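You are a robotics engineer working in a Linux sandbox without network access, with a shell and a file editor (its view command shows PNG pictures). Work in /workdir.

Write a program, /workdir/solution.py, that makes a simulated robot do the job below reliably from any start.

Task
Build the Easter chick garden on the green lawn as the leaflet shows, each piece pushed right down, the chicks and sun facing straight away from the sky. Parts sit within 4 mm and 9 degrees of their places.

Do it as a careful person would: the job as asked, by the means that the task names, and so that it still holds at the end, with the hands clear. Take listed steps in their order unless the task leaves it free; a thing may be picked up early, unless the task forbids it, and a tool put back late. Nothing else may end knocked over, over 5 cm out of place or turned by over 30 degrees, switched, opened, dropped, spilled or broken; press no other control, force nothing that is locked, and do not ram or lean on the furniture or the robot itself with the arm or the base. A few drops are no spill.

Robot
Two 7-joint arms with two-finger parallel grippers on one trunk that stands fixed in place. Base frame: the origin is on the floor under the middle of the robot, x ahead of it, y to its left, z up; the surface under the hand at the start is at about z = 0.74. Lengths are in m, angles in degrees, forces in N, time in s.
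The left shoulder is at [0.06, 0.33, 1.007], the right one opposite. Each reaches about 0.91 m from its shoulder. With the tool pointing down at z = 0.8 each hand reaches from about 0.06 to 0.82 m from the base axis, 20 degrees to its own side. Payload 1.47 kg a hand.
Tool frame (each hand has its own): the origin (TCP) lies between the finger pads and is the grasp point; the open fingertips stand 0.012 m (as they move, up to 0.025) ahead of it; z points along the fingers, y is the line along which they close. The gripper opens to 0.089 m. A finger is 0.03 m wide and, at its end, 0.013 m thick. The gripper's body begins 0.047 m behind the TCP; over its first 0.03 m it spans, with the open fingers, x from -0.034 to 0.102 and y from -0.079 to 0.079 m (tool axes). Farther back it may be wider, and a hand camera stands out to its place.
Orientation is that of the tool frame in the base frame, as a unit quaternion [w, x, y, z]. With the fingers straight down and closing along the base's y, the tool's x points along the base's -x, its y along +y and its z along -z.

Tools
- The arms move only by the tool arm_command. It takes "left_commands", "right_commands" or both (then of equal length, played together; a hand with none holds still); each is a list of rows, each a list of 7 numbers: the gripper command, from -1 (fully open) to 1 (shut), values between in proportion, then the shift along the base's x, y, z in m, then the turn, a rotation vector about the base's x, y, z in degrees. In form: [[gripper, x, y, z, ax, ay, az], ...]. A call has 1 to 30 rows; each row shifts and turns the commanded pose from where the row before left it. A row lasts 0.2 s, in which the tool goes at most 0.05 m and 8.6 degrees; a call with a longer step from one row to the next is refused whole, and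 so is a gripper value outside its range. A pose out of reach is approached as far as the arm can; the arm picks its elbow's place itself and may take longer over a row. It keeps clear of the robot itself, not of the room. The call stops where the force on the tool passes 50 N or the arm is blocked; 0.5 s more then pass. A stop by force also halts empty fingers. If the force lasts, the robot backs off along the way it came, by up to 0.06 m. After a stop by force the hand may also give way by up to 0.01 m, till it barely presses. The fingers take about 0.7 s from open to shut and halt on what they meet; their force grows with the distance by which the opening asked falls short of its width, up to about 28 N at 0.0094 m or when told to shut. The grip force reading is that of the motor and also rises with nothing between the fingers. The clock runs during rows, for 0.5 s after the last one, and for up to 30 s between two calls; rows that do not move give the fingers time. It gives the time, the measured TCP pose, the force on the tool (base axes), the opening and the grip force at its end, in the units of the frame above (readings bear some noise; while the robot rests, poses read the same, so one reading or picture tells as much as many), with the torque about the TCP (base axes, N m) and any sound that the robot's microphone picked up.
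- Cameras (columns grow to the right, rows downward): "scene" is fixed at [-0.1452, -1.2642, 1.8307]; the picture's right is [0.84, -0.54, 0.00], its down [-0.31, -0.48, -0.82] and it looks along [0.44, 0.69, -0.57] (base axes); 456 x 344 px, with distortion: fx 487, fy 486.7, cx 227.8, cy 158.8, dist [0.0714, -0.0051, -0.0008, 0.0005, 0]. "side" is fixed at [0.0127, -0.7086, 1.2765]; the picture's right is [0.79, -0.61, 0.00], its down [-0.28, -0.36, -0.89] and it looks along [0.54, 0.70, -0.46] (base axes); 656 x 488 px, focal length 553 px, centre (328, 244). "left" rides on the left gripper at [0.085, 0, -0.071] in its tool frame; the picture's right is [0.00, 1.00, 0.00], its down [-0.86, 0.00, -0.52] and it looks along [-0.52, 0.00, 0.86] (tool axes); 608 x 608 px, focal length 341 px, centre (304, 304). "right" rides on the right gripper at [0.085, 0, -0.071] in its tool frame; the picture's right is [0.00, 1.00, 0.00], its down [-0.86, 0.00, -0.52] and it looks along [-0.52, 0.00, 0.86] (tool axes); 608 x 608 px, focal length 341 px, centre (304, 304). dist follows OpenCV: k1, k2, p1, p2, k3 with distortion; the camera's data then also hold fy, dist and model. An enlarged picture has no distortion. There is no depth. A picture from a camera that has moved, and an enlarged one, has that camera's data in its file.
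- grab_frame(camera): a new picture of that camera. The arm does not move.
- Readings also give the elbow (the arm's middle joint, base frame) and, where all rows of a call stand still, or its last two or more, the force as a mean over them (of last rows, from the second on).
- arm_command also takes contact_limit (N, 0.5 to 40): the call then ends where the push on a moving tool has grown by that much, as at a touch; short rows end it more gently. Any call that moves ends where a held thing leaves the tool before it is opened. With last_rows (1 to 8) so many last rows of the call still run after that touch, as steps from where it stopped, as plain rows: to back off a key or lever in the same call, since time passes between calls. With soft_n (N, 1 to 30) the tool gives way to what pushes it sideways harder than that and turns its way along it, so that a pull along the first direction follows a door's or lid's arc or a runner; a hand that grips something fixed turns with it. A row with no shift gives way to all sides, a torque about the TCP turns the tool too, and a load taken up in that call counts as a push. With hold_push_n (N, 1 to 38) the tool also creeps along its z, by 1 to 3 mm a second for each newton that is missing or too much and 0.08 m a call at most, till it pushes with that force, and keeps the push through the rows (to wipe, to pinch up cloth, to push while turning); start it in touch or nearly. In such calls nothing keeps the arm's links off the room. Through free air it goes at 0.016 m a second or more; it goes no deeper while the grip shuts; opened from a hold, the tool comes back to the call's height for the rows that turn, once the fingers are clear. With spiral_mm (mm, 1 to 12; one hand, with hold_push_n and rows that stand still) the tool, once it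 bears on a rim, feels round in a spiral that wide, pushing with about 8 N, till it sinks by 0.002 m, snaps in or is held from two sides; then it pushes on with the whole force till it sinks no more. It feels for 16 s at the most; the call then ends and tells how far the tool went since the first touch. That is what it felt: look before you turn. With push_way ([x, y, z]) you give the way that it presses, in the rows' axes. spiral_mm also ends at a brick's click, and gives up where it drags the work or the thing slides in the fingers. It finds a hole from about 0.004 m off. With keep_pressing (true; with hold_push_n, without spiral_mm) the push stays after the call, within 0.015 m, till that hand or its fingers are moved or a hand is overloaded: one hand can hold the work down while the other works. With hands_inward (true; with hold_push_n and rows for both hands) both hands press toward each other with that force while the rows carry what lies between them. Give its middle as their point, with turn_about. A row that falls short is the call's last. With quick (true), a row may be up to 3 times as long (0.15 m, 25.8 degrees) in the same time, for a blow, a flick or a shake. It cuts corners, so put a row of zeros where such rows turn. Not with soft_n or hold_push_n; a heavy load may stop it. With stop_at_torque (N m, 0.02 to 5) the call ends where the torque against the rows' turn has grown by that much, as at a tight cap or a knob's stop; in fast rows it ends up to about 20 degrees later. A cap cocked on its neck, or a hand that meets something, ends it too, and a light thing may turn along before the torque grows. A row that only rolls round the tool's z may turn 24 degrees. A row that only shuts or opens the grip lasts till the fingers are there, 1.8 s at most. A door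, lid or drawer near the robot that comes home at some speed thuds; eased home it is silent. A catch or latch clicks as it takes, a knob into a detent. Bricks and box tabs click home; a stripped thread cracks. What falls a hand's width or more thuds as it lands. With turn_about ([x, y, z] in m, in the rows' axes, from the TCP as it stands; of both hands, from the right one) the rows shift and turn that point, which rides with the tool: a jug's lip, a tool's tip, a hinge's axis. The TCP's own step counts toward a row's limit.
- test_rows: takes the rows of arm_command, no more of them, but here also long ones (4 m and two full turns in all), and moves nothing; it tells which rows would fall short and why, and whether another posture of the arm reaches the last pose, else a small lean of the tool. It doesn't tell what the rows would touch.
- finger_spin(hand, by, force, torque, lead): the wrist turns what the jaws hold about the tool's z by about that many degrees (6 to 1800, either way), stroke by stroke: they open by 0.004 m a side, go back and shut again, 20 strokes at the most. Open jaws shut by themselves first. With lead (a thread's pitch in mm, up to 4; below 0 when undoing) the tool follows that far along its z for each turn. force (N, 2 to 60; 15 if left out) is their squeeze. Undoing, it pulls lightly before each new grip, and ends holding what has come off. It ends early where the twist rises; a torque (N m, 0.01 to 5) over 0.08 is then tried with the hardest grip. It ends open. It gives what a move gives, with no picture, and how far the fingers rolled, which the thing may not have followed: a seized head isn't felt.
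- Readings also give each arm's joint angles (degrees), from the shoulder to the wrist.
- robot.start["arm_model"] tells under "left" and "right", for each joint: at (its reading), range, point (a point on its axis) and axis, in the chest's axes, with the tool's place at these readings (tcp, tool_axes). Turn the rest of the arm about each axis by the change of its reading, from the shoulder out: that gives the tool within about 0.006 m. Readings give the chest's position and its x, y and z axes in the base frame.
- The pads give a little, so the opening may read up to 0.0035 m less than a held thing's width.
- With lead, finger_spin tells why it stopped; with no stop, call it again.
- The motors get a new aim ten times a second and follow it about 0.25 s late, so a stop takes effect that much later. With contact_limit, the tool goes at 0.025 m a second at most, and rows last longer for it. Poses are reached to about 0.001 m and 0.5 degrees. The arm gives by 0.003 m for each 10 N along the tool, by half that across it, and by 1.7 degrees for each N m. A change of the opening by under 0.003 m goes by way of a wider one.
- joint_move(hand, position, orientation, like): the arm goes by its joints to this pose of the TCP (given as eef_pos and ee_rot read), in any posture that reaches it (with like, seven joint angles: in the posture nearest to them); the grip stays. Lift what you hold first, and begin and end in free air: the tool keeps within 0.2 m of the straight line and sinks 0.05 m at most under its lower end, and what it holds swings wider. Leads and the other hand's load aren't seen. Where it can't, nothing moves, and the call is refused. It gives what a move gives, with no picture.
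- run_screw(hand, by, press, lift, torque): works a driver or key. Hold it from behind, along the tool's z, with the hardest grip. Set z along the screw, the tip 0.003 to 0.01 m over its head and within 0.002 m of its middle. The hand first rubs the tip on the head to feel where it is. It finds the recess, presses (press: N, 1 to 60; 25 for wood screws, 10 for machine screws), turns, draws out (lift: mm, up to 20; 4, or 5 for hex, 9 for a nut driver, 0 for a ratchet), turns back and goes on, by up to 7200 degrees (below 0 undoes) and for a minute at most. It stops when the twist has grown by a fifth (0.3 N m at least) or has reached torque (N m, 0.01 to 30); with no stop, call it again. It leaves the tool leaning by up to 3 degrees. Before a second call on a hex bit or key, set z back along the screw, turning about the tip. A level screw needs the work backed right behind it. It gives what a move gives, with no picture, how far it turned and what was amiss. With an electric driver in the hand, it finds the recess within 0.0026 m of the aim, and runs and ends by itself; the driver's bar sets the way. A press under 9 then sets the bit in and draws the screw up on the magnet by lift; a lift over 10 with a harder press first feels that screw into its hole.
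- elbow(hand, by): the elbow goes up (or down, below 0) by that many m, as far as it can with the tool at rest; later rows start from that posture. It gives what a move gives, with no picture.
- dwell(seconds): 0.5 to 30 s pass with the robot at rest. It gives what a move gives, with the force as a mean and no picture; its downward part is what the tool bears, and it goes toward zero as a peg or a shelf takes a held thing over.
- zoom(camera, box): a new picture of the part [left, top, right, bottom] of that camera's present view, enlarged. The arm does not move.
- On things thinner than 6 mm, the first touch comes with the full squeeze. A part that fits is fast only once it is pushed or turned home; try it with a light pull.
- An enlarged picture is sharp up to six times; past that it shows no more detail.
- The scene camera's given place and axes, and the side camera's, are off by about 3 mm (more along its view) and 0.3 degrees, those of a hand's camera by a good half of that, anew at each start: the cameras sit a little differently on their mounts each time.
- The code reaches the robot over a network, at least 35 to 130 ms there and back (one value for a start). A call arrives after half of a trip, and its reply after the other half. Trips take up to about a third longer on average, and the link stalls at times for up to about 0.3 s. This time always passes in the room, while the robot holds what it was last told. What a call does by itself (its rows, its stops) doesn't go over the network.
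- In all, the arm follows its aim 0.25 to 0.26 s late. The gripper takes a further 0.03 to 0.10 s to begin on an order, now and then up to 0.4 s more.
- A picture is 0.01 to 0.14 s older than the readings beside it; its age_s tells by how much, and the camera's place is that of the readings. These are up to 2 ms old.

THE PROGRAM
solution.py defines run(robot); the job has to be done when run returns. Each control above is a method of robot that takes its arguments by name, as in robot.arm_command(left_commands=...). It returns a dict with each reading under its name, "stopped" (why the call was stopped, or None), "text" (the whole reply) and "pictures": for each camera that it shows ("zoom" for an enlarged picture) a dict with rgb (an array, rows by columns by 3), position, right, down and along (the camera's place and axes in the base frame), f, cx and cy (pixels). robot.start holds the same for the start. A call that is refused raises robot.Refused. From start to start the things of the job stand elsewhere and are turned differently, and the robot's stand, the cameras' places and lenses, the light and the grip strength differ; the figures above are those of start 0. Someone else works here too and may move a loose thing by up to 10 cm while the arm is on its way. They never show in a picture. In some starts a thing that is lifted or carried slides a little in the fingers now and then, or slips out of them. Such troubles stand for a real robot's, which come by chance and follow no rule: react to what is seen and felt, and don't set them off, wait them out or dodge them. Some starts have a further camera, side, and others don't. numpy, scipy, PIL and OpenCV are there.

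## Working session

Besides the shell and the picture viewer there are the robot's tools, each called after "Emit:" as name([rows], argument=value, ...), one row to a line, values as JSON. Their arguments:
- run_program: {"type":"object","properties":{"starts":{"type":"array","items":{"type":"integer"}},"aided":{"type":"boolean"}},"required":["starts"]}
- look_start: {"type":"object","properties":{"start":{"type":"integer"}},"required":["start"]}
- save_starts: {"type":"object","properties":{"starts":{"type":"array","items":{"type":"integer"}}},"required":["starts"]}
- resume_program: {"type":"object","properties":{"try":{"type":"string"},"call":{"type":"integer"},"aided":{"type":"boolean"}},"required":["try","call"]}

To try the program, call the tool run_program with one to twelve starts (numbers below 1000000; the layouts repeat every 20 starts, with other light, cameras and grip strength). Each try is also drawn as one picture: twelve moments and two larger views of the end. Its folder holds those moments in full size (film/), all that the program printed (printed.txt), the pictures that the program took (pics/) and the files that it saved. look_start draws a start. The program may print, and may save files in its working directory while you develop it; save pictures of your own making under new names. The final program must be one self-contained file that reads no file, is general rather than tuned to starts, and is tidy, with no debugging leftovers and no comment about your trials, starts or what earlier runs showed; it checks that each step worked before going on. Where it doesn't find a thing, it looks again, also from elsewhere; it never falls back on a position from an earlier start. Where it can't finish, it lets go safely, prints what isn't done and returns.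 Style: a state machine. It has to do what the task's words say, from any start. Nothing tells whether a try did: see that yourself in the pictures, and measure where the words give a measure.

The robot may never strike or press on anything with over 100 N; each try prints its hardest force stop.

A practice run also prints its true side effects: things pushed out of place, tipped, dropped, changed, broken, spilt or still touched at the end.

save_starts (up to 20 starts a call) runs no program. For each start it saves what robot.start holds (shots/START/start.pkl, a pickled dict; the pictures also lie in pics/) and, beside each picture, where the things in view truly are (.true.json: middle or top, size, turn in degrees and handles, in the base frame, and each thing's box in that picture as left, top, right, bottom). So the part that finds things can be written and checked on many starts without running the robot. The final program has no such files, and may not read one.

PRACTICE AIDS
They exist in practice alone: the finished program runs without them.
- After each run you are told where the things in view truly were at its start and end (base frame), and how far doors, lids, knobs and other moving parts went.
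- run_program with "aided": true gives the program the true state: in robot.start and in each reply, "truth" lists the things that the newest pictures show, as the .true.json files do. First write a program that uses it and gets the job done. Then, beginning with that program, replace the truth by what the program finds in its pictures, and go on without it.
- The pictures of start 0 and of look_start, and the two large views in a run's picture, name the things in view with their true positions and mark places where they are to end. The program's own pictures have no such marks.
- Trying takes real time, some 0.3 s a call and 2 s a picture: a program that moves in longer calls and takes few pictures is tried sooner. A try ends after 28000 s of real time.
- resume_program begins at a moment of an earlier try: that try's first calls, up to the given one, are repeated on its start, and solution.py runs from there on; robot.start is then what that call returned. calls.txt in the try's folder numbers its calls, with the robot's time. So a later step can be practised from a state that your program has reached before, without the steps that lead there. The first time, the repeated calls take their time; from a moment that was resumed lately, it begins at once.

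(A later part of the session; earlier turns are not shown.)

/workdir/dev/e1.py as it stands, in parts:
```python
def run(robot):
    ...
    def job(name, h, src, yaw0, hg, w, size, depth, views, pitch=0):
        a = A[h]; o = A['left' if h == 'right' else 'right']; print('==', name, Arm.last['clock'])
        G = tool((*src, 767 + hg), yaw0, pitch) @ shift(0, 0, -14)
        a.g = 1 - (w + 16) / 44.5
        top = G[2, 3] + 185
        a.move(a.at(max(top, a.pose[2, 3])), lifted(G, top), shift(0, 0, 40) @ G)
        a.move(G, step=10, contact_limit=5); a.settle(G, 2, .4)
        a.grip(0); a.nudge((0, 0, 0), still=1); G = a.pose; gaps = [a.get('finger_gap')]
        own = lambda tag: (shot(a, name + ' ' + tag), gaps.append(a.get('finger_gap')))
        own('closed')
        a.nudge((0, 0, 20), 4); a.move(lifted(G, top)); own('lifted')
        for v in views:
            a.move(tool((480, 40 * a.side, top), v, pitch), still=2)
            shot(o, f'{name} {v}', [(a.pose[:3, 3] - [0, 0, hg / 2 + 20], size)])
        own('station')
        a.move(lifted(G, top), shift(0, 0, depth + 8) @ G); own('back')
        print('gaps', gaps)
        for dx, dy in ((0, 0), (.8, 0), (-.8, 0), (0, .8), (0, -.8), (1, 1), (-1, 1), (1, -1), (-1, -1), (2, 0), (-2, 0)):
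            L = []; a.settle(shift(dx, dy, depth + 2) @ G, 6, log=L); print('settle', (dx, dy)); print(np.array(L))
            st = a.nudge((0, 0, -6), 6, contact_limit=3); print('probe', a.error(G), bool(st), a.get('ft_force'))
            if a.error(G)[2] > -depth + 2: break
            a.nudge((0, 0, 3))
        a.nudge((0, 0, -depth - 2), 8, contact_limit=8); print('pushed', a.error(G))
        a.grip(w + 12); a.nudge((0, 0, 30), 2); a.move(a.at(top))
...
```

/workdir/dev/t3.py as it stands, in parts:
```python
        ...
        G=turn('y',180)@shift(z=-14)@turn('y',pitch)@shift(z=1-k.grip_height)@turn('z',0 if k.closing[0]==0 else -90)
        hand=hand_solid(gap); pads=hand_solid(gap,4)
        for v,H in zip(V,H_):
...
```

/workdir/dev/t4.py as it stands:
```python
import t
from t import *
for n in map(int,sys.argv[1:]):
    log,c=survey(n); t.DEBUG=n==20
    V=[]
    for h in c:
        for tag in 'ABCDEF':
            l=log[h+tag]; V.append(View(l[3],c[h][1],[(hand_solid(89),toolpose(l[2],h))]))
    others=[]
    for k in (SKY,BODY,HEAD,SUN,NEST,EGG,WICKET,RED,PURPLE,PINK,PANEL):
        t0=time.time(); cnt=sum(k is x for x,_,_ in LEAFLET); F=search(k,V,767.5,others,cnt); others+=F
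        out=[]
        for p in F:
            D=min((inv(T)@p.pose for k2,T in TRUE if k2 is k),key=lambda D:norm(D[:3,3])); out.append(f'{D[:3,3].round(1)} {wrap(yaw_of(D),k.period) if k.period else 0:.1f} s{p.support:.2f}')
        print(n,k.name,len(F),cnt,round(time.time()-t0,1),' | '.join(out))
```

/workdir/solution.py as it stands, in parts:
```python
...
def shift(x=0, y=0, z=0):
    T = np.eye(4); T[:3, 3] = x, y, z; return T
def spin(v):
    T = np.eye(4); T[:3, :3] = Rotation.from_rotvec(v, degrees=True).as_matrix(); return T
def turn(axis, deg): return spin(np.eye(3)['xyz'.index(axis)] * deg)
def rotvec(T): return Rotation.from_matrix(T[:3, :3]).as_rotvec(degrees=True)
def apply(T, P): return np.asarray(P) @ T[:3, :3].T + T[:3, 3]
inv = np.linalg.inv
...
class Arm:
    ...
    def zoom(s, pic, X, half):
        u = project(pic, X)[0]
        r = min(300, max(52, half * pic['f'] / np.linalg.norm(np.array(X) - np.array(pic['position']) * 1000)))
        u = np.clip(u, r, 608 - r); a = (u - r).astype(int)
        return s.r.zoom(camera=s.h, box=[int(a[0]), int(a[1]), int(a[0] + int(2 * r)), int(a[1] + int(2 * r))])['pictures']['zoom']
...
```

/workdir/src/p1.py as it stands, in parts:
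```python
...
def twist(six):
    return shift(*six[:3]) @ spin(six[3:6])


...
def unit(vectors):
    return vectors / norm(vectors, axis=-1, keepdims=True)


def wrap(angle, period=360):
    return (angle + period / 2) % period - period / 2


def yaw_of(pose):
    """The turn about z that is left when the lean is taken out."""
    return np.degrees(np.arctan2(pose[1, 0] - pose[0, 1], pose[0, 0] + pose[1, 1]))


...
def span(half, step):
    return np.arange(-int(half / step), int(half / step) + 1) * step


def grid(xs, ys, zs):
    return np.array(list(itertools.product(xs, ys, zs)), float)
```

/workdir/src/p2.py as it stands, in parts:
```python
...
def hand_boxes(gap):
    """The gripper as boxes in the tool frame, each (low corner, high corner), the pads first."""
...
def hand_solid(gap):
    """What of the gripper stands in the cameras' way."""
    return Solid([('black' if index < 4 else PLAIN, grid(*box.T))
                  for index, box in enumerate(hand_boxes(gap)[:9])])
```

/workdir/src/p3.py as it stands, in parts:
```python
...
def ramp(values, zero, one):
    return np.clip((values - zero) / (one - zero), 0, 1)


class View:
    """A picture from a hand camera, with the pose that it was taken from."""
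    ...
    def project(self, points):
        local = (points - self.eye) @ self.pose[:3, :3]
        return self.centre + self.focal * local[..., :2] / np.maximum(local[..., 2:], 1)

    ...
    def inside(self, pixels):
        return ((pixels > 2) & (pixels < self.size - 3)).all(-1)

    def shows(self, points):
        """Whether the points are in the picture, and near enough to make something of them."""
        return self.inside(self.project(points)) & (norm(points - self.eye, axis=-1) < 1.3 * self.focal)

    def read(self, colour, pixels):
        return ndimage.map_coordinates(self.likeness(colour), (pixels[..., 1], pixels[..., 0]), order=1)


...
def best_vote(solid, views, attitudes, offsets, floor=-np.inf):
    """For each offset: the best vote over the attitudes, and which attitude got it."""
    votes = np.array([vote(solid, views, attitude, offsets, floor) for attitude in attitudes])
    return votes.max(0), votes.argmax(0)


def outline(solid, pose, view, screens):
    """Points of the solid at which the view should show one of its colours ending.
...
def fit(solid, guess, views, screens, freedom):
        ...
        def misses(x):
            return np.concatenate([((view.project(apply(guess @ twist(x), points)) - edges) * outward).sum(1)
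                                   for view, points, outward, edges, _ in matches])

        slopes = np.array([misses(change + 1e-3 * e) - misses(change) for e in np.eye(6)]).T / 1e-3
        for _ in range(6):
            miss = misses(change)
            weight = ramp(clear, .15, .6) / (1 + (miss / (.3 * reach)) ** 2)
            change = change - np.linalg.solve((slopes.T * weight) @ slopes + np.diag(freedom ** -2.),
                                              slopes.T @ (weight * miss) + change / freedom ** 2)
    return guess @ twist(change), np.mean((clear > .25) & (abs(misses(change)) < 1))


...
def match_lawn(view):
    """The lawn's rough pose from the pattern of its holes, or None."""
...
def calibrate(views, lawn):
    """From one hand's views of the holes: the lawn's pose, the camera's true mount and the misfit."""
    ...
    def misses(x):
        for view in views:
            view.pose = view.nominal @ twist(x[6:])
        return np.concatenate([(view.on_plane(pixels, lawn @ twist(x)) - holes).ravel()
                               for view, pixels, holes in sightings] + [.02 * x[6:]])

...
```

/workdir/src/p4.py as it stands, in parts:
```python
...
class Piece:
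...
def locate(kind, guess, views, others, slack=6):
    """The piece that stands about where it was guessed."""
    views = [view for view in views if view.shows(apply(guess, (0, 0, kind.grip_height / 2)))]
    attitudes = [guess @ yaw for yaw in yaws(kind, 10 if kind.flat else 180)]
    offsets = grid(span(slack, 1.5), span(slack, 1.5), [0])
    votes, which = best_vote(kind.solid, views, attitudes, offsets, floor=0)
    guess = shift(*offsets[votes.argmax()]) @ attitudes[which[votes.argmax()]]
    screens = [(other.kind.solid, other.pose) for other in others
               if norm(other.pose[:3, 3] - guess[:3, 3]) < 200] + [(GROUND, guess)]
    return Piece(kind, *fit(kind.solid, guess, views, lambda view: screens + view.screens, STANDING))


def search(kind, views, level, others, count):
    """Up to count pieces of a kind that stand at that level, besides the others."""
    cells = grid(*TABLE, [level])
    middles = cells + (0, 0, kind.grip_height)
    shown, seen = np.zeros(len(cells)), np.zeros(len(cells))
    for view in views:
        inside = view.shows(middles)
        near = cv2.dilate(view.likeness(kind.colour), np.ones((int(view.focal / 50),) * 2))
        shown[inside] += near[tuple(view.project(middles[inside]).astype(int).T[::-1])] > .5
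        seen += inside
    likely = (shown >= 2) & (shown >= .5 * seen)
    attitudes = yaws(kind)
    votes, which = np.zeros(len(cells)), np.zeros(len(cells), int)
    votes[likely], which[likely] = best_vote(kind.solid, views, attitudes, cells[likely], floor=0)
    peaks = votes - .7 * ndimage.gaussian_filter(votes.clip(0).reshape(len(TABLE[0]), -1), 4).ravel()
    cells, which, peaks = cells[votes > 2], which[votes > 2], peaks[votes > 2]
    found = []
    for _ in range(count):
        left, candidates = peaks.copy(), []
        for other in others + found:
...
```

```bash
cd /workdir/src && python - <<'E'
s=open('p3.py').read()
s=s.replace('''        """Whether the points are in the picture, and near enough to make something of them."""
        return self.inside(self.project(points)) & (norm(points - self.eye, axis=-1) < 1.3 * self.focal)
''','''        """Whether the points are in the picture, beside the open fingers and not too far off."""
        pixels = self.project(points)
        across, down = ((pixels - self.centre) / self.focal).T
        return (self.inside(pixels) & (down < np.where(abs(across) < .3, .7, .1))
                & (norm(points - self.eye, axis=-1) < 1.3 * self.focal))
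''')
s=s.replace("return guess @ twist(change), np.mean((clear > .25) & (abs(misses(change)) < 1))","return guess @ twist(change), np.sum((clear > .25) & (abs(misses(change)) < 1)) / (len(clear) + 20)")
open('p3.py','w').write(s)
s=open('p4.py').read()
s=s.replace("offsets = grid(span(slack, 1.5), span(slack, 1.5), [0])","offsets = grid(span(max(slack, .4 * kind.solid.high[0]), 1.5), span(slack, 1.5), [0]) @ guess[:3, :3].T")
s=s.replace('''    likely = (shown >= 2) & (shown >= .5 * seen)
''','''    likely = (shown >= 2) & (shown >= .6 * seen)
''')
open('p4.py','w').write(s)
E
cd ../dev; (python t4.py 20 22 > /tmp/a.txt &  python t4.py 21 23 > /tmp/b.txt; wait; cat /tmp/a.txt /tmp/b.txt | grep "panel\|sun\|sky\|egg")
sed -i 's/pads=hand_solid(gap,4)/pads=hand/' t3.py; python t3.py | sed 's/np.float64//g' | grep "panel\|egg"
```

```text
       sky [(579.0, 367.0, 0, 0.81), (579.0, 367.0, 0, 0.82), (579.0, 367.0, 0, 0.81), (579.0, 367.0, 0, 0.81), (579.0, 367.0, 0, 0.84)]
20 sky 1 1 4.3 [-0.8  0.4 -0.9] 0.0 s0.84
       sun [(710.0, 215.0, 91, 0.55), (710.0, 215.0, -90, 0.57), (710.0, 215.0, 91, 0.56)]
20 sun 1 1 1.6 [-0.3 -0.3 -1.2] 0.5 s0.57
       egg [(460.0, 211.0, -6, 0.5), (466.0, 386.0, 0, 0.0), (694.0, 386.0, 0, 0.0), (638.0, 384.0, 0, 0.0), (466.0, 394.0, 0, 0.0)]
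20 egg 1 1 0.5 [ 0.8 -0.4  0. ] 0.0 s0.50
       fence panel [(655.0, 321.0, 0, 0.53), (505.0, 320.0, 0, 0.49), (504.0, 276.0, 0, 0.52), (505.0, 320.0, 0, 0.49), (524.0, 320.0, 0, 0.39)]
       fence panel [(505.0, 320.0, 0, 0.49), (504.0, 276.0, 0, 0.52), (505.0, 320.0, 0, 0.49), (524.0, 320.0, 0, 0.39), (504.0, 276.0, 0, 0.53)]
       fence panel [(505.0, 320.0, 0, 0.49), (505.0, 320.0, 0, 0.49), (524.0, 320.0, 0, 0.39), (655.0, 276.0, 0, 0.5), (505.0, 320.0, 0, 0.49)]
       fence panel [(505.0, 320.0, 0, 0.49), (505.0, 320.0, 0, 0.49), (524.0, 320.0, 0, 0.39), (505.0, 320.0, 0, 0.49), (582.0, 321.0, 0, 0.24)]
20 fence panel 4 4 34.1 [-0.2 -0.1 -1.3] -0.1 s0.53 | [-0.9 -0.3 -1.2] -0.4 s0.53 | [-0.3  0.1 -1.2] -0.0 s0.50 | [-0.5 -0.9 -1.3] 0.1 s0.49
22 sky 1 1 4.5 [-0.   1.2 -2.4] -0.0 s0.78
22 sun 1 1 1.2 [-0.  -0.5 -2.1] -0.9 s0.45
22 egg 1 1 0.3 [ 0.9 -0.  -1.2] 0.0 s0.47
22 fence panel 4 4 31.8 [ 0.6 -0.7 -1.8] -0.2 s0.50 | [ 0.5 -0.5 -1.8] -0.6 s0.46 | [ 0.6 -1.1 -2.8] 0.1 s0.45 | [-1.2 -0.3 -1.4] 0.1 s0.41
21 sky 1 1 4.6 [-0.2  0.5 -1. ] -0.0 s0.87
21 sun 1 1 1.3 [ 0.2 -0.1 -0.7] 0.2 s0.55
21 egg 1 1 0.6 [ 1.  -0.1 -0.1] 0.0 s0.55
21 fence panel 4 4 35.8 [-0.1 -0.7 -1.2] -0.4 s0.55 | [ 0.4 -0.6 -0.8] -0.0 s0.54 | [ 0.1 -0.4 -0.8] 0.1 s0.54 | [-0.4 -1.4 -1.4] 0.2 s0.53
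23 sky 1 1 4.4 [ 0.4  1.  -0.1] 0.1 s0.84
23 sun 1 1 1.4 [-0.1  0.3  0.1] -0.7 s0.46
23 egg 1 1 0.5 [0.8 0.6 1. ] 0.0 s0.49
23 fence panel 4 4 31.1 [ 1.3 -0.4 -0.1] -0.1 s0.54 | [ 0.6 -0.2 -0.4] -0.4 s0.53 | [-0.6  0.2 -0.7] 0.0 s0.52 | [ 1.  -0.3 -0.8] 0.0 s0.50
20 egg    [[0.09, 0.95, (0.77)], [-0.16, 1.18, (0.75)]] vote [0. 0. 0.] [0. 0. 0.] 31.4 fit [-0.21 -0.62  0.24] [-2.84 -1.51  0.02] 0.78 0.1
20 panel  [[-0.39, 1.85, (0.73)], [0.09, 2.13, (0.73)]] vote [-0.   0.  -1.5] [0. 0. 0.] 35.65 fit [ 0.01 -0.2  -0.87] [ 0.08 -0.03  0.2 ] 0.8 0.4
21 egg    [[0.1, 0.35, (0.77)], [-0.24, 0.32, (0.79)]] vote [0. 0. 0.] [0. 0. 0.] 32.29 fit [-0.15 -0.09 -1.11] [-0.46 -1.11 -0.17] 0.77 0.1
21 panel  [[-0.55, 1.25, (0.72)], [0.13, 1.41, (0.73)]] vote [-0.   0.  -1.5] [0. 0. 0.] 37.65 fit [-0.03 -0.21 -0.89] [0.07 0.   0.06] 0.82 0.4
22 egg    [[0.42, -0.82, (0.78)], [0.25, -0.42, (0.77)]] vote [-3.45  0.    1.51] [  0. -20.   0.] 31.96 fit [-0.92 -0.07  1.28] [-0.33 -1.62 -3.3 ] 0.78 0.1
22 panel  [[0.35, 0.32, (0.72)], [0.44, 0.72, (0.7)]] vote [-0.   0.  -1.5] [0. 0. 0.] 36.99 fit [ 0.15 -0.21 -1.8 ] [ 0.09  0.17 -0.01] 0.82 0.4
23 egg    [[0.58, 0.95, (0.78)], [0.14, 1.06, (0.78)]] vote [0.24 0.   0.06] [ 0. -4.  0.] 29.72 fit [ 0.35 -0.73 -0.19] [-2.88 -2.02  0.04] 0.78 0.1
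23 panel  [[0.07, -1.14, (0.7)], [0.55, 2.34, (0.73)]] vote [-0.   0.  -1.5] [0. 0. 0.] 32.26 fit [ 0.24 -0.2  -1.59] [ 0.08  0.05 -0.1 ] 0.68 0.4
```

```bash
cd /workdir/src && cat > p5.py <<'E'
# ---------------------------------------------------------------- the arms

DOWN = turn('y', 180)
SHOULDER = np.array([60, 330, 1007])


class Setback(Exception):
    """A step did not go as it should."""


def tool_pose(place, heading, pitch=0):
    """Fingers down, then swung by pitch toward the heading; the camera is on the far side from it."""
    return shift(*place) @ turn('z', heading) @ turn('y', -pitch) @ DOWN


def hand_corners(gap):
    return np.vstack([grid(*box.T) for box in hand_boxes(gap)])


def clearance(pose, gap, points):
    """How near the gripper comes to the points on its way straight down to the pose."""
    points = points[norm(points[:, :2] - pose[:2, 3], axis=1) < 170]
    local = apply(inv(pose), np.vstack([points - (0, 0, rise) for rise in (0, 20, 45, 80)]))
    boxes = hand_boxes(gap)[:, :, None]
    outside = np.maximum(boxes[:, 0] - local, local - boxes[:, 1]).clip(0)
    return np.sqrt((outside ** 2).sum(2).min(initial=1e4))


class Link:
    """The robot, and its latest readings."""

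    def __init__(self, robot):
        self.robot, self.readings = robot, robot.start


class Arm:
    def __init__(self, link, name):
        self.link, self.name = link, name
        self.side = 1 if name == 'left' else -1
        self.shoulder = SHOULDER * (1, self.side, 1)
        self.command = -1.
        self.heading = 0.
        self.camera = View(link.readings['pictures'][name], np.eye(4))
        self.lens = inv(self.pose) @ self.camera.nominal
        self.mount = np.eye(4)      # how the camera really sits, against its given data
        self.lawn = None            # the lawn's pose as this arm measures it
        self.watch_error = None     # how far off the other hand's camera sees this hand

    def reading(self, key):
        return self.link.readings[f'{self.name}_{key}']

    @property
    def pose(self):
        w, x, y, z = self.reading('ee_rot')
        pose = shift(*np.array(self.reading('eef_pos')) * 1000)
        pose[:3, :3] = Rotation.from_quat((x, y, z, w)).as_matrix()
        return pose

    @property
    def gap(self):
        return self.reading('finger_gap') * 1000

    def winding(self, pose):
        """How far the wrist is wound at a pose, from 0 to 360 between its stops."""
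        x, y, _ = pose[:3, 3] - self.shoulder
        return self.side * (yaw_of(pose @ DOWN) - np.degrees(np.arctan2(y, x))) % 360

    def strain(self, pose):
        """0 for an easy pose, rising toward the end of the reach and the wrist's stops."""
        to_shoulder = apply(inv(pose), self.shoulder) + (0, 0, 247)
        stretch = np.hypot(to_shoulder[2], norm(to_shoulder[:2]) - 76)
        near_stop = ramp(abs(wrap(self.winding(pose) + 5)), 25, 5)
        return np.inf if stretch > 635 else 10 * ramp(stretch, 590, 635) + 3 * near_stop

    def unwound(self, pose, near):
        """The pose's heading, counted in the turn that the wrist can reach."""
        heading, winding = yaw_of(pose @ DOWN), self.winding(pose)
        x, y, _ = pose[:3, 3] - self.shoulder
        options = [np.degrees(np.arctan2(y, x)) + self.side * w
                   for w in (winding - 360, winding, winding + 360) if -25 <= w <= 365]
        return min(options, key=lambda option: abs(option - near))

    def send(self, rows, **limits):
        """Plays the rows; tells whether they ended at a touch."""
        rows = [[self.command, *map(float, np.r_[row[:3] / 1000, row[3:]])] for row in np.array(rows, float)]
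        for first in range(0, len(rows), 30):
            self.link.readings = self.link.robot.arm_command(
                **{self.name + '_commands': rows[first:first + 30]}, **limits)
            self.heading += wrap(yaw_of(self.pose @ DOWN) - self.heading) if first + 30 >= len(rows) else 0
            stopped = self.link.readings['stopped']
            if stopped and 'changed' in stopped and limits:
                return True
            if stopped:
                raise Setback(f'{self.name} arm: {stopped}')
        return False

    def rows(self, poses, step, pause):
        start, rows = self.pose, []
        heading = self.heading + wrap(yaw_of(start @ DOWN) - self.heading)
        for end in poses:
            new_heading = self.unwound(end, heading)
            lean, new_lean = (rotvec(turn('z', -h) @ p @ DOWN) for h, p in ((heading, start), (new_heading, end)))
            way, angle = end[:3, 3] - start[:3, 3], np.hypot(new_heading - heading, norm(new_lean - lean))
            count = int(np.ceil(max(norm(way) / step, angle / min(8, step / 2), 1e-3)))
            turns = [turn('z', heading + share * (new_heading - heading)) @ spin(lean + share * (new_lean - lean))
                     for share in np.linspace(0, 1, count + 1)]
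            rows += [np.r_[way / count, rotvec(b @ a.T)] for a, b in zip(turns, turns[1:])]
            rows += [np.zeros(6)] * (pause if count > 1 else 0)
            start, heading = end, new_heading
        self.heading = heading
        return rows

    def move(self, *poses, step=45, still=1):
        """Through free air, by way of the poses."""
        self.send(self.rows(poses, step, 1) + [np.zeros(6)] * still)
        miss = inv(poses[-1]) @ self.pose
        if norm(miss[:3, 3]) > 8 or norm(rotvec(miss)) > 4:
            raise Setback(f'the {self.name} arm fell short {poses[-1][:3, 3].round()} {miss[:3, 3].round()} {rotvec(miss).round()} {self.reading("joint angles")}')

    def feel(self, *poses, step, limit):
        """Slowly by way of the poses; tells whether it stopped at a touch."""
        return self.send(self.rows(poses, step, 0), contact_limit=limit)

    def settle(self, pose, point, tolerance):
        """Works a point (tool frame) closer to where the pose has it, within a tolerance for each axis."""
        for _ in range(4):
            miss = apply(pose, point) - apply(self.pose, point)
            askew = rotvec(pose @ inv(self.pose))
            if (abs(miss @ pose[:3, :3]) < tolerance).all() and norm(askew) < .8:
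                break
            if norm(askew) >= .8:
                self.send([np.r_[pose[:3, 3] - self.pose[:3, 3], askew], np.zeros(6)])
            else:
                self.send([np.r_[.8 * miss, 0, 0, 0], np.zeros(6)])

    def set_opening(self, width):
        self.command = float(np.clip(1 - width / 44.5, -1, 1))

    def grip(self, width):
        self.set_opening(width)
        self.send([np.zeros(6)])

    def viewpoint(self, target, heading, elevation, distance):
        """The pose from which the camera looks past the fingers at the target."""
        pose = tool_pose((0, 0, 0), heading, 70 - elevation)
        ahead = self.lens[:3, 3] + distance * turn('y', -20)[:3, 2]
        return shift(*target - apply(pose, ahead)) @ pose

    def look(self, target=None, radius=None):
        """A picture; with a target, an enlarged one of that much around it."""
        if target is None:
            picture = self.link.robot.grab_frame(camera=self.name)['pictures'][self.name]
        else:
            camera = self.camera
            camera.pose = self.pose @ self.lens @ self.mount
            half = int(np.clip(radius * camera.focal / norm(target - camera.eye), 51, camera.size // 2))
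            x, y = np.clip(camera.project(target), half, camera.size - half).astype(int).tolist()
            picture = self.link.robot.zoom(
                camera=self.name, box=[x - half, y - half, x + half, y + half])['pictures']['zoom']
        return View(picture, self.mount, [(hand_solid(self.gap), self.pose)])


E
cat > p6.py <<'E'
# ---------------------------------------------------------------- planning a grasp

PITCHES = 0, 15, -15, 25, -25, 35, -35
OPEN_TO_TAKE, OPEN_TO_LEAVE = 16, 12     # added to the piece's width


def grasp_on(kind, closing, pitch):
    """The tool's pose in the frame of the piece that it holds."""
    return tool_pose((0, 0, kind.grip_height - .5), closing, pitch) @ shift(z=-14)


def equal_turns(period):
    return range(0, 360, period or 15)


def raised(pose, points, ceiling):
    """The pose, lifted if need be till the points (tool frame) are above the ceiling."""
    return shift(z=max(0, ceiling - apply(pose, points)[:, 2].min())) @ pose


# ---------------------------------------------------------------- the job

class Place:
    """One line of the leaflet, and the piece that fills it."""

    def __init__(self, kind, position, angle):
        self.kind, self.pose = kind, shift(*position) @ turn('z', angle)
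        self.piece, self.done, self.tries = None, False, 0


class Gardener:
    """The state machine. Each state is a method that returns the next state."""

    def __init__(self, robot):
        link = Link(robot)
        self.arms = Arm(link, 'left'), Arm(link, 'right')
        self.places = [Place(*line) for line in LEAFLET]
        self.pieces = []            # where each known piece was last seen
        self.place = None           # the place being filled
        self.arm = None             # the arm at work
        self.hold = None            # the held piece's pose in the tool frame
        self.ceiling = TABLE_HEIGHT + LAWN_HEIGHT + 150

    def run(self):
        state = self.survey
        while state:
            try:
                state = state()
            except Setback as setback:
                log('SETBACK', state.__name__, setback)
                state = self.recover

    # ---- helpers

    @property
    def piece(self):
        return self.place.piece

    @property
    def others(self):
        return [piece for piece in self.pieces if piece is not self.piece]

    @property
    def helper(self):
        return self.arms[self.arm is self.arms[0]]

    def bulk(self, arm, hold=None):
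        """The corners of the gripper and of what it holds, in the tool frame."""
        hold = self.hold if hold is None and arm is self.arm else hold
        load = [] if hold is None else [apply(hold, self.place.kind.solid.corners)]
        return np.vstack([hand_corners(30)] + load)

    def travel(self, arm, goal, still=1):
        """Up, across above everything, and down to the goal."""
        bulk = self.bulk(arm)
        arm.move(raised(arm.pose, bulk, self.ceiling), raised(goal, bulk, self.ceiling), goal, still=still)

    def look_from(self, arm, target, heading, elevation, distance, radius=None):
        pose = arm.viewpoint(target, heading, elevation, distance)
        self.travel(arm, raised(pose, self.bulk(arm), self.ceiling), still=3)
        return arm.look(target, radius) if radius else arm.look()

    def park(self, arm):
        self.travel(arm, tool_pose((400, 380 * arm.side, self.ceiling + 110), 60 * arm.side))

    def take_post(self, arm):
        """Puts an arm where its camera looks level across the table, at what the other one shows it."""
        self.travel(arm, arm.viewpoint(np.array([480, 0, self.ceiling + 15]), 270 * arm.side, 0, 420))

    def cost(self, pose, gap, hold, floor, obstacles):
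        """How awkward it is for the working arm to come down to a pose."""
        corners = apply(pose, hand_corners(gap))
        strain = self.arm.strain(pose) + self.arm.strain(raised(pose, self.bulk(self.arm, hold), self.ceiling))
        if strain == np.inf or corners[:, 2].min() < floor + 2:
            return np.inf
        room = clearance(pose, gap, obstacles)
        return np.inf if room < 2 else strain + max(0, 14 - room) ** 2 / 4 + max(0, corners[:, 0].max() - 780) / 5

    def obstacles(self):
        return np.vstack([piece.points for piece in self.others] + [np.zeros((0, 3))])

    def is_held(self):
        width = self.place.kind.grip_width
        return self.arm.gap > min(.5 * width, 4)

    def show(self, heading, radius, target):
        """The helper's picture of the working hand, in that hand's tool frame."""
        arm = self.arm
        pose = tool_pose((480, 30 * arm.side, self.ceiling + 70), heading)
        self.travel(arm, raised(pose, self.bulk(arm), self.ceiling + 5), still=3)
        view = self.helper.look(apply(arm.pose, target), radius)
        view.pose = inv(arm.pose) @ shift(*-arm.watch_error) @ view.pose
        view.screens = [(hand_solid(arm.gap), np.eye(4))]
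        return view

    # ---- states

    def survey(self):
        """Finds the lawn, calibrates both hand cameras on its holes and finds the pieces."""
        for arm in self.arms:
            self.park(arm)
        views = []
        for arm in self.arms:
            side, own = arm.side, []
            for y in (0, 150 * side, -150 * side):
                own.append(self.look_from(arm, np.array([530, y, TABLE_HEIGHT + LAWN_HEIGHT]), 20 * side, 70, 320))
                if (lawn := match_lawn(own[-1])) is not None:
                    break
            else:
                raise Setback('the lawn was not found')
            middle, tray = lawn[:3, 3], lawn[:3, 3] + (35, 335 * side, 10)
            for target, heading, elevation, distance in (
                    (middle, 10, 40, 320), (middle, 180, 70, 300), (middle, 270, 55, 300),
                    (tray, 180, 70, 330), (tray, 90, 55, 330), (tray, 20, 65, 330)):
                own.append(self.look_from(arm, target, heading * side, elevation, distance))
            arm.lawn, arm.mount, misfit = calibrate(own, lawn)
            log('lawn', arm.name, arm.lawn[:3, 3], rotvec(turn('z', 90) @ arm.lawn), arm.mount[:3, 3], rotvec(arm.mount), round(misfit, 3))
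            if misfit > .3:
                raise Setback('the lawn could not be measured')
            views += own
            self.park(arm)
        level = np.mean([arm.lawn[2, 3] for arm in self.arms])
        self.ceiling = level + SUN.solid.high[2] + 16
        for kind in (SKY, BODY, HEAD, SUN, NEST, EGG, WICKET, RED, PURPLE, PINK, PANEL):
            count = sum(place.kind is kind for place in self.places)
            self.pieces += search(kind, views, level - LAWN_HEIGHT + TRAY_HEIGHT, self.pieces, count)
        log('found', len(self.pieces), [(p.kind.name[:9], *p.pose[:3, 3].round().astype(int).tolist(), round(yaw_of(p.pose))) for p in self.pieces])
        return self.choose

    def choose(self):
        """Takes the next place in the leaflet's order, a piece for it and the arm on that piece's side."""
        self.place = place = next((p for p in self.places if not p.done and p.tries < 3), None)
        if place is None:
            return self.finish
        place.tries += 1
        if place.piece is None:
            spare = [piece for piece in self.pieces
                     if piece.kind is place.kind and all(piece is not p.piece for p in self.places)]
            target = (self.arms[0].lawn @ place.pose)[:3, 3]
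            place.piece = min(spare, key=lambda piece: norm(piece.pose[:3, 3] - target), default=None)
        if place.piece is None:
            place.tries = 9
            return self.choose
        arm = self.arms[int(place.piece.pose[1, 3] < self.arms[0].lawn[1, 3])]
        log('==', place.kind.name, arm.name, place.pose[:3, 3])
        if arm is not self.arm:
            self.arm = arm
            self.helper.set_opening(89)
            self.take_post(self.helper)
        return self.pick if arm.watch_error is not None else self.line_up

    def line_up(self):
        """Measures on the empty fingers how far off the helper's camera sees the working hand."""
        arm, errors = self.arm, []
        arm.watch_error = np.zeros(3)
        arm.set_opening(30)
        for heading in (45, 135):
            view = self.show(heading * arm.side, 50, (0, 0, 5))
            pose, support = fit(hand_solid(arm.gap), np.eye(4), [view], lambda view: [], (3, 3, 3, .01, .01, .01))
            sight = unit(view.eye)
            errors.append(arm.pose[:3, :3] @ (pose[:3, 3] - sight * (sight @ pose[:3, 3])))
            log('line up', errors[-1], round(support, 2))
        arm.watch_error = np.mean(errors, axis=0)
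        return self.pick

    def pick(self):
        arm, piece, kind = self.arm, self.piece, self.place.kind
        target, obstacles, options = arm.lawn @ self.place.pose, self.obstacles(), []
        for pitch in PITCHES:
            grasps = {angle: grasp_on(kind, angle, pitch) for angle in range(0, 360, 15)}
            if clearance(grasps[kind.closing[0]], 89, kind.solid.cloud) < 4:
                continue
            ends = {(angle + extra) % 360 for angle in kind.closing for extra in equal_turns(kind.period)}
            leave = {angle: self.cost(target @ grasps[angle], kind.grip_width + OPEN_TO_LEAVE, inv(grasps[angle]),
                                      arm.lawn[2, 3], obstacles) for angle in ends}
            for angle in kind.closing:
                take = self.cost(piece.pose @ grasps[angle], kind.grip_width + OPEN_TO_TAKE, inv(grasps[angle]),
                                 piece.pose[2, 3], obstacles)
                best = min(leave[(angle + extra) % 360] for extra in equal_turns(kind.period))
                heading = arm.unwound(piece.pose @ grasps[angle], 0)
                options.append((take + best + abs(pitch) / 8 + abs(heading - 90 * arm.side) / 200, angle, pitch, take))
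        cost, angle, pitch, take = min(options)
        if cost == np.inf:
            raise Setback('there is no room to grasp it')
        grasp = grasp_on(kind, angle, pitch)
        arm.set_opening(kind.grip_width + OPEN_TO_TAKE)
        self.travel(arm, raised(shift(z=60) @ piece.pose @ grasp, self.bulk(arm), self.ceiling), still=3)
        view = arm.look(apply(piece.pose, (0, 0, kind.solid.high[2] / 2)), kind.solid.high.max() + 20)
        screens = [(other.kind.solid, other.pose) for other in self.others] + [(GROUND, piece.pose)] + view.screens
        pose, support = fit(kind.solid, piece.pose, [view], lambda view: screens, (1, 1, .05, .1, .1, 1))
        log('pick', angle, pitch, 'cost', round(cost, 1), round(take, 1), 'seen', (inv(piece.pose) @ pose)[:3, 3], round(yaw_of(inv(piece.pose) @ pose), 1), round(support, 2))
        goal = piece.pose @ grasp
        above = kind.solid.high[2] - kind.grip_height + 20
        arm.move(shift(z=above) @ goal)
        arm.settle(shift(z=above) @ goal, (0, 0, 14), (1.5, 1, 3))
        if arm.feel(goal, step=5, limit=6):
            log('touched on the way down', (inv(goal) @ arm.pose)[:3, 3])
        arm.settle(goal, (0, 0, 14), (1, .6, 1))
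        arm.grip(0)
        arm.send([np.zeros(6)])
        if not self.is_held():
            raise Setback('the fingers closed on nothing')
        self.hold = inv(arm.pose) @ piece.pose
        log('gap', arm.gap, 'force', arm.reading('ft_force'))
        arm.move(shift(z=kind.depth + 6) @ arm.pose, step=4, still=0)
        return self.inspect

    def inspect(self):
        """Measures, from two sides with the helper's camera, how the piece sits in the fingers."""
        arm, kind, solid = self.arm, self.place.kind, self.place.kind.solid

        def bother(heading):
            front = tool_pose((0, 0, 0), heading)[:3, :3] @ self.hold[:3, :3] @ (0, -1, 0)
            return abs(heading - arm.heading) + (400 * front[1] * arm.side if kind.period == 360 else 0)

        middle = min(np.array([90, 180, 270]) * arm.side, key=bother)
        headings = sorted((middle - 45, middle + 45), key=lambda heading: abs(heading - arm.heading))
        centre = apply(self.hold, (solid.low + solid.high) / 2)
        views = [self.show(heading, norm(solid.high - solid.low) / 2 + 20, centre) for heading in headings]
        if not self.is_held():
            raise Setback('the piece has left the fingers')
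        guess = self.hold.copy()
        if kind.flat:
            guess[:3, :3] = spin(np.cross(guess[:3, 1], (0, np.sign(guess[1, 1]), 0)) * 180 / np.pi)[:3, :3] @ guess[:3, :3]
            guess[1, 3] = 0
        attitudes = [shift(z=14) @ turn('y', angle) @ shift(z=-14) @ guess
                     for angle in span(45, min(4, 250 / norm(solid.high)))]
        offsets = grid(span(18, 1.5), [0], span(18, 1.5))
        votes, which = best_vote(solid, views, attitudes, offsets)
        voted = shift(*offsets[votes.argmax()]) @ attitudes[which[votes.argmax()]]
        freedom = (5, .02, 5, .02, 10, .02) if kind.flat else (5, 5, 5, 10, 10, 10 if kind.period else .1)
        hold, support = max((fit(solid, start, views, lambda view: view.screens, freedom) for start in (guess, voted)),
                            key=lambda result: result[1])
        change = inv(self.hold) @ hold
        log('held', change[:3, 3], rotvec(change), round(support, 2), 'gap', arm.gap)
        save(kind, hold, views)
        if support < SURE:
            raise Setback('the piece was not recognised in the fingers')
        self.hold = hold
        return self.insert

    def insert(self):
        arm, kind, obstacles = self.arm, self.place.kind, self.obstacles()
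        targets = [arm.lawn @ self.place.pose @ turn('z', angle) for angle in equal_turns(kind.period)]
        costs = [self.cost(target @ inv(self.hold), kind.grip_width + OPEN_TO_LEAVE, self.hold, arm.lawn[2, 3], obstacles)
                 + abs(arm.unwound(target @ inv(self.hold), arm.heading) - arm.heading) / 200 for target in targets]
        if min(costs) == np.inf:
            raise Setback('there is no room to put it in as it is held')
        target = targets[np.argmin(costs)]
        log('insert cost', round(min(costs), 1), 'heading', round(yaw_of(target @ inv(self.hold) @ DOWN)))
        if not self.seat(target):
            self.place.tries += 1
            if self.place.tries < 4:
                return self.inspect
            raise Setback('it would not go in')
        self.piece.pose = target
        return self.release

    def seat(self, target):
        """Brings the held piece to its hole or slot and pushes it right down; tells whether it got there."""
        arm, kind, hold = self.arm, self.place.kind, self.hold
        half = kind.solid.high[0] if kind.flat else 0
        tip = np.array([half, 0, -kind.depth])
        slant = max(3, np.degrees(np.arctan(3.5 / half))) if kind.flat else 0

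        def at(depth, along=0, across=0, slant=0):
            """The tool's pose that has the peg's tip, or the tab's leading corner, this deep."""
            return target @ shift(half + along, across, -depth) @ turn('y', slant) @ shift(*-tip) @ inv(hold)

        def position():
            return apply(inv(target) @ arm.pose @ hold, tip) - (half, 0, 0)

        if kind.flat:
            aims = [(-2.5, across) for across in (0, .5, -.5, 0, 1, -1, 1.6, -1.6)]
        else:
            aims = [(0, 0), (0, 0), (1.6, 0), (-1.6, 0), (0, 1.6), (0, -1.6)]
        self.travel(arm, at(-22, *aims[0], slant))
        for aim in aims:
            if arm.feel(at(-3.5, *aim, slant), step=4, limit=5) and position()[2] > 5:
                log('touched early', position())
                return False
            arm.settle(at(-3.5, *aim, slant), apply(hold, tip), (.8, .3, 1.5) if kind.flat else (.6, .6, 1.5))
            before = position()
            touched = arm.feel(shift(z=-5.5 - before[2]) @ arm.pose, step=1, limit=3)
            log('  probe', aim, before, '->', position(), touched, arm.reading('ft_force'))
            if position()[2] < -2.2:
                break
        else:
            return False
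        if kind.flat:
            across = position()[1]
            touched = arm.feel(at(5, 1.2, across, slant), at(9, 1.2, across), at(12, 0, across), step=1, limit=12)
            log('  level', position(), touched, arm.reading('ft_force'))
        for limit in (8, 12):
            touched = arm.feel(shift(z=-kind.depth - 4.5 - position()[2]) @ arm.pose, step=1.2, limit=limit)
            seat = (inv(target) @ arm.pose @ hold)[:3, 3]
            log('  push', seat, touched, arm.reading('ft_force'))
            if seat[2] < 2:
                return seat[2] > -4
        arm.move(shift(z=kind.depth + 6) @ arm.pose, step=4)
        return False

    def release(self):
        arm, kind = self.arm, self.place.kind
        arm.grip(kind.grip_width + OPEN_TO_LEAVE)
        self.hold = None
        arm.move(shift(z=kind.solid.high[2] - kind.grip_height + 20) @ arm.pose, step=10, still=0)
        return self.check

    def check(self):
        arm, kind, piece = self.arm, self.place.kind, self.piece
        self.travel(arm, raised(shift(z=30) @ arm.pose, self.bulk(arm), self.ceiling), still=3)
        view = arm.look(apply(piece.pose, (0, 0, kind.solid.high[2] / 2)), kind.solid.high.max() + 20)
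        screens = [(other.kind.solid, other.pose) for other in self.others] + [(GROUND, piece.pose)] + view.screens
        pose, support = fit(kind.solid, piece.pose, [view], lambda view: screens, (1, 1, .05, .1, .1, 10))
        log('check', (inv(piece.pose) @ pose)[:3, 3], round(yaw_of(inv(piece.pose) @ pose), 1), round(support, 2))
        save(kind, pose, [view])
        self.place.done = True
        return self.choose

    def recover(self):
        if self.place is None:
            return None
        arm = self.arm
        log('gap', arm.gap, 'at', arm.pose[:3, 3])
        self.place.tries = 9
        try:
            self.pieces.remove(self.piece)
            if self.hold is not None and self.is_held():
                self.travel(arm, shift(z=kind.depth + 3) @ self.piece.pose @ inv(self.hold)) if (kind := self.place.kind) else 0
                arm.feel(shift(z=-20) @ arm.pose, step=1.2, limit=5)
            self.hold = None
            arm.grip(self.place.kind.grip_width + OPEN_TO_LEAVE)
            self.travel(arm, raised(arm.pose, self.bulk(arm), self.ceiling))
            arm.look()
        except Setback as setback:
            log('again', setback)
        return self.choose

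    def finish(self):
        self.place = None
        for arm in self.arms:
            arm.set_opening(89)
            self.park(arm)
        arm = self.arms[0]
        for heading, elevation in ((10, 40), (60, 55), (10, 75)):
            self.look_from(arm, arm.lawn[:3, 3] + (0, 0, 20), heading, elevation, 330, 190)
        self.park(arm)
        for place in self.places:
            if not place.done:
                print('Not done:', place.kind.name)
        return None


def run(robot):
    Gardener(robot).run()
E
cat > dbg.py <<'E'


DEBUG = False
np.set_printoptions(precision=1, suppress=True, linewidth=400)
_R = []
_run = run
def run(robot):
    _R.append(None); _init = Link.__init__
    def init(self, r): _init(self, r); _R[0] = self
    Link.__init__ = init
    try: _run(robot)
    finally:
        _f.close()
        print('end', _R[0].readings['clock'], 'setbacks', _N)
_f = open('log.txt', 'w'); _N = []
def log(*a):
    if a[0] == 'SETBACK': _N.append(str(a[2])[:60])
    print(f'{_R[0].readings["clock"]:6.0f}', *[round(x, 2) if isinstance(x, float) else x for x in a], file=_f, flush=True)
def save(kind, pose, views):
    ims = []
    for v in views:
        im = v.rgb[..., ::-1].copy()
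        P, o, c = outline(kind.solid, pose, v, v.screens)
        for u in v.project(apply(pose, P)): cv2.circle(im, tuple(int(x) for x in np.clip(u * 16, -1e5, 1e5)), 20, (255, 0, 255), -1, cv2.LINE_AA, 4)
        ims.append(im[::-1, ::-1])
    cv2.imwrite(f'fit_{_R[0].readings["clock"]:06.1f}_{kind.name.replace(" ", "")}.jpg', np.hstack(ims))
E
cat > /workdir/build.sh <<'E'
cd /workdir && cat src/p[1-9].py src/dbg.py > solution.py && python -m py_compile solution.py && wc -l solution.py
E
sh /workdir/build.sh; python -m pyflakes /workdir/solution.py 2>&1 | head
```

```text
1130 solution.py
python3.13: No module named pyflakes
```

```bash
cd /workdir/src && python - <<'E'
s=open('p5.py').read()
s=s.replace("        self.heading = 0.\n","")
a=s.index("    def winding("); b=s.index("    def send(")
s=s[:a]+'''    @property
    def heading(self):
        """The tool's heading, counted in the turn that the wrist is in."""
        rough = self.bearing(self.pose) + self.side * (self.reading('joint angles')[6] + 185)
        return rough + wrap(yaw_of(self.pose @ DOWN) - rough)

    def bearing(self, pose):
        x, y, _ = pose[:3, 3] - self.shoulder
        return np.degrees(np.arctan2(y, x))

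    def winding(self, pose):
        """How far the wrist is wound at a pose, from 0 to 360 between its stops."""
        return self.side * (yaw_of(pose @ DOWN) - self.bearing(pose)) % 360

    def unwound(self, pose, near):
        """The pose's heading, counted in a turn that the wrist can reach."""
        windings = self.winding(pose) + np.array([-360, 0, 360])
        headings = self.bearing(pose) + self.side * windings[(windings >= -25) & (windings <= 365)]
        return min(headings, key=lambda heading: abs(heading - near))

    def strain(self, pose):
        """0 for an easy pose, rising toward the end of the reach and the wrist's stops."""
        to_shoulder = apply(inv(pose), self.shoulder) + (0, 0, 247)
        stretch = np.hypot(to_shoulder[2], norm(to_shoulder[:2]) - 76)
        near_stop = ramp(abs(wrap(self.winding(pose) + 5)), 25, 5)
        return np.inf if stretch > 635 else 10 * ramp(stretch, 590, 635) + 3 * near_stop

'''+s[b:]
s=s.replace("            self.heading += wrap(yaw_of(self.pose @ DOWN) - self.heading) if first + 30 >= len(rows) else 0\n","")
s=s.replace("""        start, rows = self.pose, []
        heading = self.heading + wrap(yaw_of(start @ DOWN) - self.heading)
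""","""        start, heading, rows = self.pose, self.heading, []
""").replace("        self.heading = heading\n","")
open('p5.py','w').write(s)
E
sh /workdir/build.sh; cd /workdir; cat > dev/mock.py <<'E'
import sys,pickle,numpy as np,os
os.chdir('/tmp'); sys.path.insert(0,'/workdir'); sys.path.insert(0,'/workdir/dev')
import solution as S
from solution import *
class R:
    def __init__(s):
        s.start=pickle.load(open('/workdir/shots/0/start.pkl','rb'))
r=R(); S._R.append(Link(r)); g=Gardener(r)
def P_(x, y, yaw): return shift(x, y, 768) @ turn('z', yaw)
TRUE = [(SKY, P_(580, 367, 0)), (SUN, P_(710, 215, -90)), (WICKET, P_(639, 215, -90)), (NEST, P_(550, 212, -90)), (EGG, P_(460, 212, -90))] + [(PANEL, P_(x, y, 0)) for x in (505, 655) for y in (276, 321)] \
  + [(c, P_(x, -405, -90)) for c, x in zip((RED,PURPLE,PURPLE,RED,PINK), (456, 518, 580, 642, 704))] + [(BODY, P_(x, -262, a - 90)) for x, a in ((470, 20), (570, -35), (670, 10))] + [(HEAD, P_(x, -340, a - 90)) for x, a in ((470, -30), (570, 15), (670, -50))]
g.pieces=[Piece(*t) for t in TRUE]; g.ceiling=925.5
for a in g.arms: a.lawn=shift(545,-25,781)@turn('z',-90); a.watch_error=np.zeros(3); print(a.heading)
g.take_post=lambda a:None
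class Stop(Exception): pass
def tr(arm,goal,still=1):
    f=sys._getframe(1).f_locals; g.got=f; raise Stop
g.travel=tr
import time
for p in g.places:
    g.choose(); t0=time.time()
    try: g.pick()
    except Stop: pass
    except Setback as e: print(p.kind.name,e); p.done=True; continue
    f=g.got; g.hold=inv(f['grasp']); ob=g.obstacles(); G=g.piece.pose@f['grasp']
    def seat(t): g.t=t; return True
    g.seat=seat; g.insert(); T=g.t@f['grasp']
    print(f"{p.kind.name:13s} {g.arm.name:5s} from {G[:2,3].round()} pitch {f['pitch']:3d} pick {g.arm.unwound(G,0):5.0f} room {clearance(G,p.kind.grip_width+16,ob):4.1f} place {g.arm.unwound(T,0):5.0f} room {clearance(T,p.kind.grip_width+12,g.obstacles()):4.1f} cost {f['cost']:.1f} {time.time()-t0:.1f}s")
    g.hold=None; p.done=True
E
python dev/mock.py
```

```text
1133 solution.py
1.0658141036401503e-14
-7.105427357601002e-15
nest          left  from [550. 216.] pitch -15 pick    90 room 15.0 place    75 room 100.0 cost 1.9 2.4s
egg           left  from [460. 212.] pitch   0 pick    90 room 46.5 place    -0 room  7.9 cost 12.3 1.7s
sun           left  from [710. 223.] pitch -35 pick    90 room 52.6 place    90 room 94.3 cost 19.2 0.1s
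sky           left  from [572. 367.] pitch -35 pick   180 room 49.8 place    90 room 46.9 cost 5.7 0.2s
red tulip     right from [ 642. -401.] pitch  15 pick   -90 room 17.3 place    15 room 12.1 cost 2.7 2.2s
purple tulip  right from [ 580. -409.] pitch -15 pick   -90 room 17.3 place  -180 room  8.8 cost 8.6 3.0s
pink tulip    right from [ 700. -398.] pitch  35 pick   -60 room 16.8 place   -30 room  3.2 cost 33.9 2.4s
purple tulip  right from [ 518. -405.] pitch   0 pick   -90 room 18.2 place     0 room 94.2 cost 0.0 2.3s
red tulip     right from [ 456. -405.] pitch   0 pick   -90 room 37.3 place     0 room 69.9 cost 0.0 3.1s
chick body    right from [ 570. -262.] pitch   0 pick   -35 room 23.4 place     0 room 25.6 cost 0.3 0.3s
chick body    right from [ 464. -264.] pitch -25 pick  -160 room 18.9 place  -180 room 13.8 cost 3.5 0.3s
chick body    right from [ 670. -262.] pitch   0 pick  -170 room 18.3 place  -180 room 16.5 cost 0.7 0.5s
chick head    right from [ 570. -340.] pitch   0 pick  -150 room 57.7 place  -165 room 14.5 cost 0.3 0.8s
chick head    right from [ 470. -340.] pitch   0 pick   -45 room 100.0 place   -15 room 14.4 cost 0.2 1.1s
chick head    right from [ 670. -340.] pitch   0 pick   -65 room 100.0 place   -15 room 14.4 cost 0.1 1.3s
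wicket        left  from [639. 215.] pitch   0 pick   270 room 43.5 place    90 room  8.7 cost 7.9 0.4s
fence panel   left  from [505. 276.] pitch   0 pick   180 room 16.6 place    90 room 12.6 cost 0.9 0.3s
fence panel   left  from [505. 321.] pitch   0 pick   180 room 67.5 place    90 room 12.7 cost 0.8 0.2s
fence panel   left  from [655. 276.] pitch   0 pick   180 room 16.6 place    -0 room 23.2 cost 0.5 0.4s
fence panel   left  from [649. 321.] pitch -25 pick   180 room 100.0 place   180 room 22.8 cost 3.6 0.3s
```

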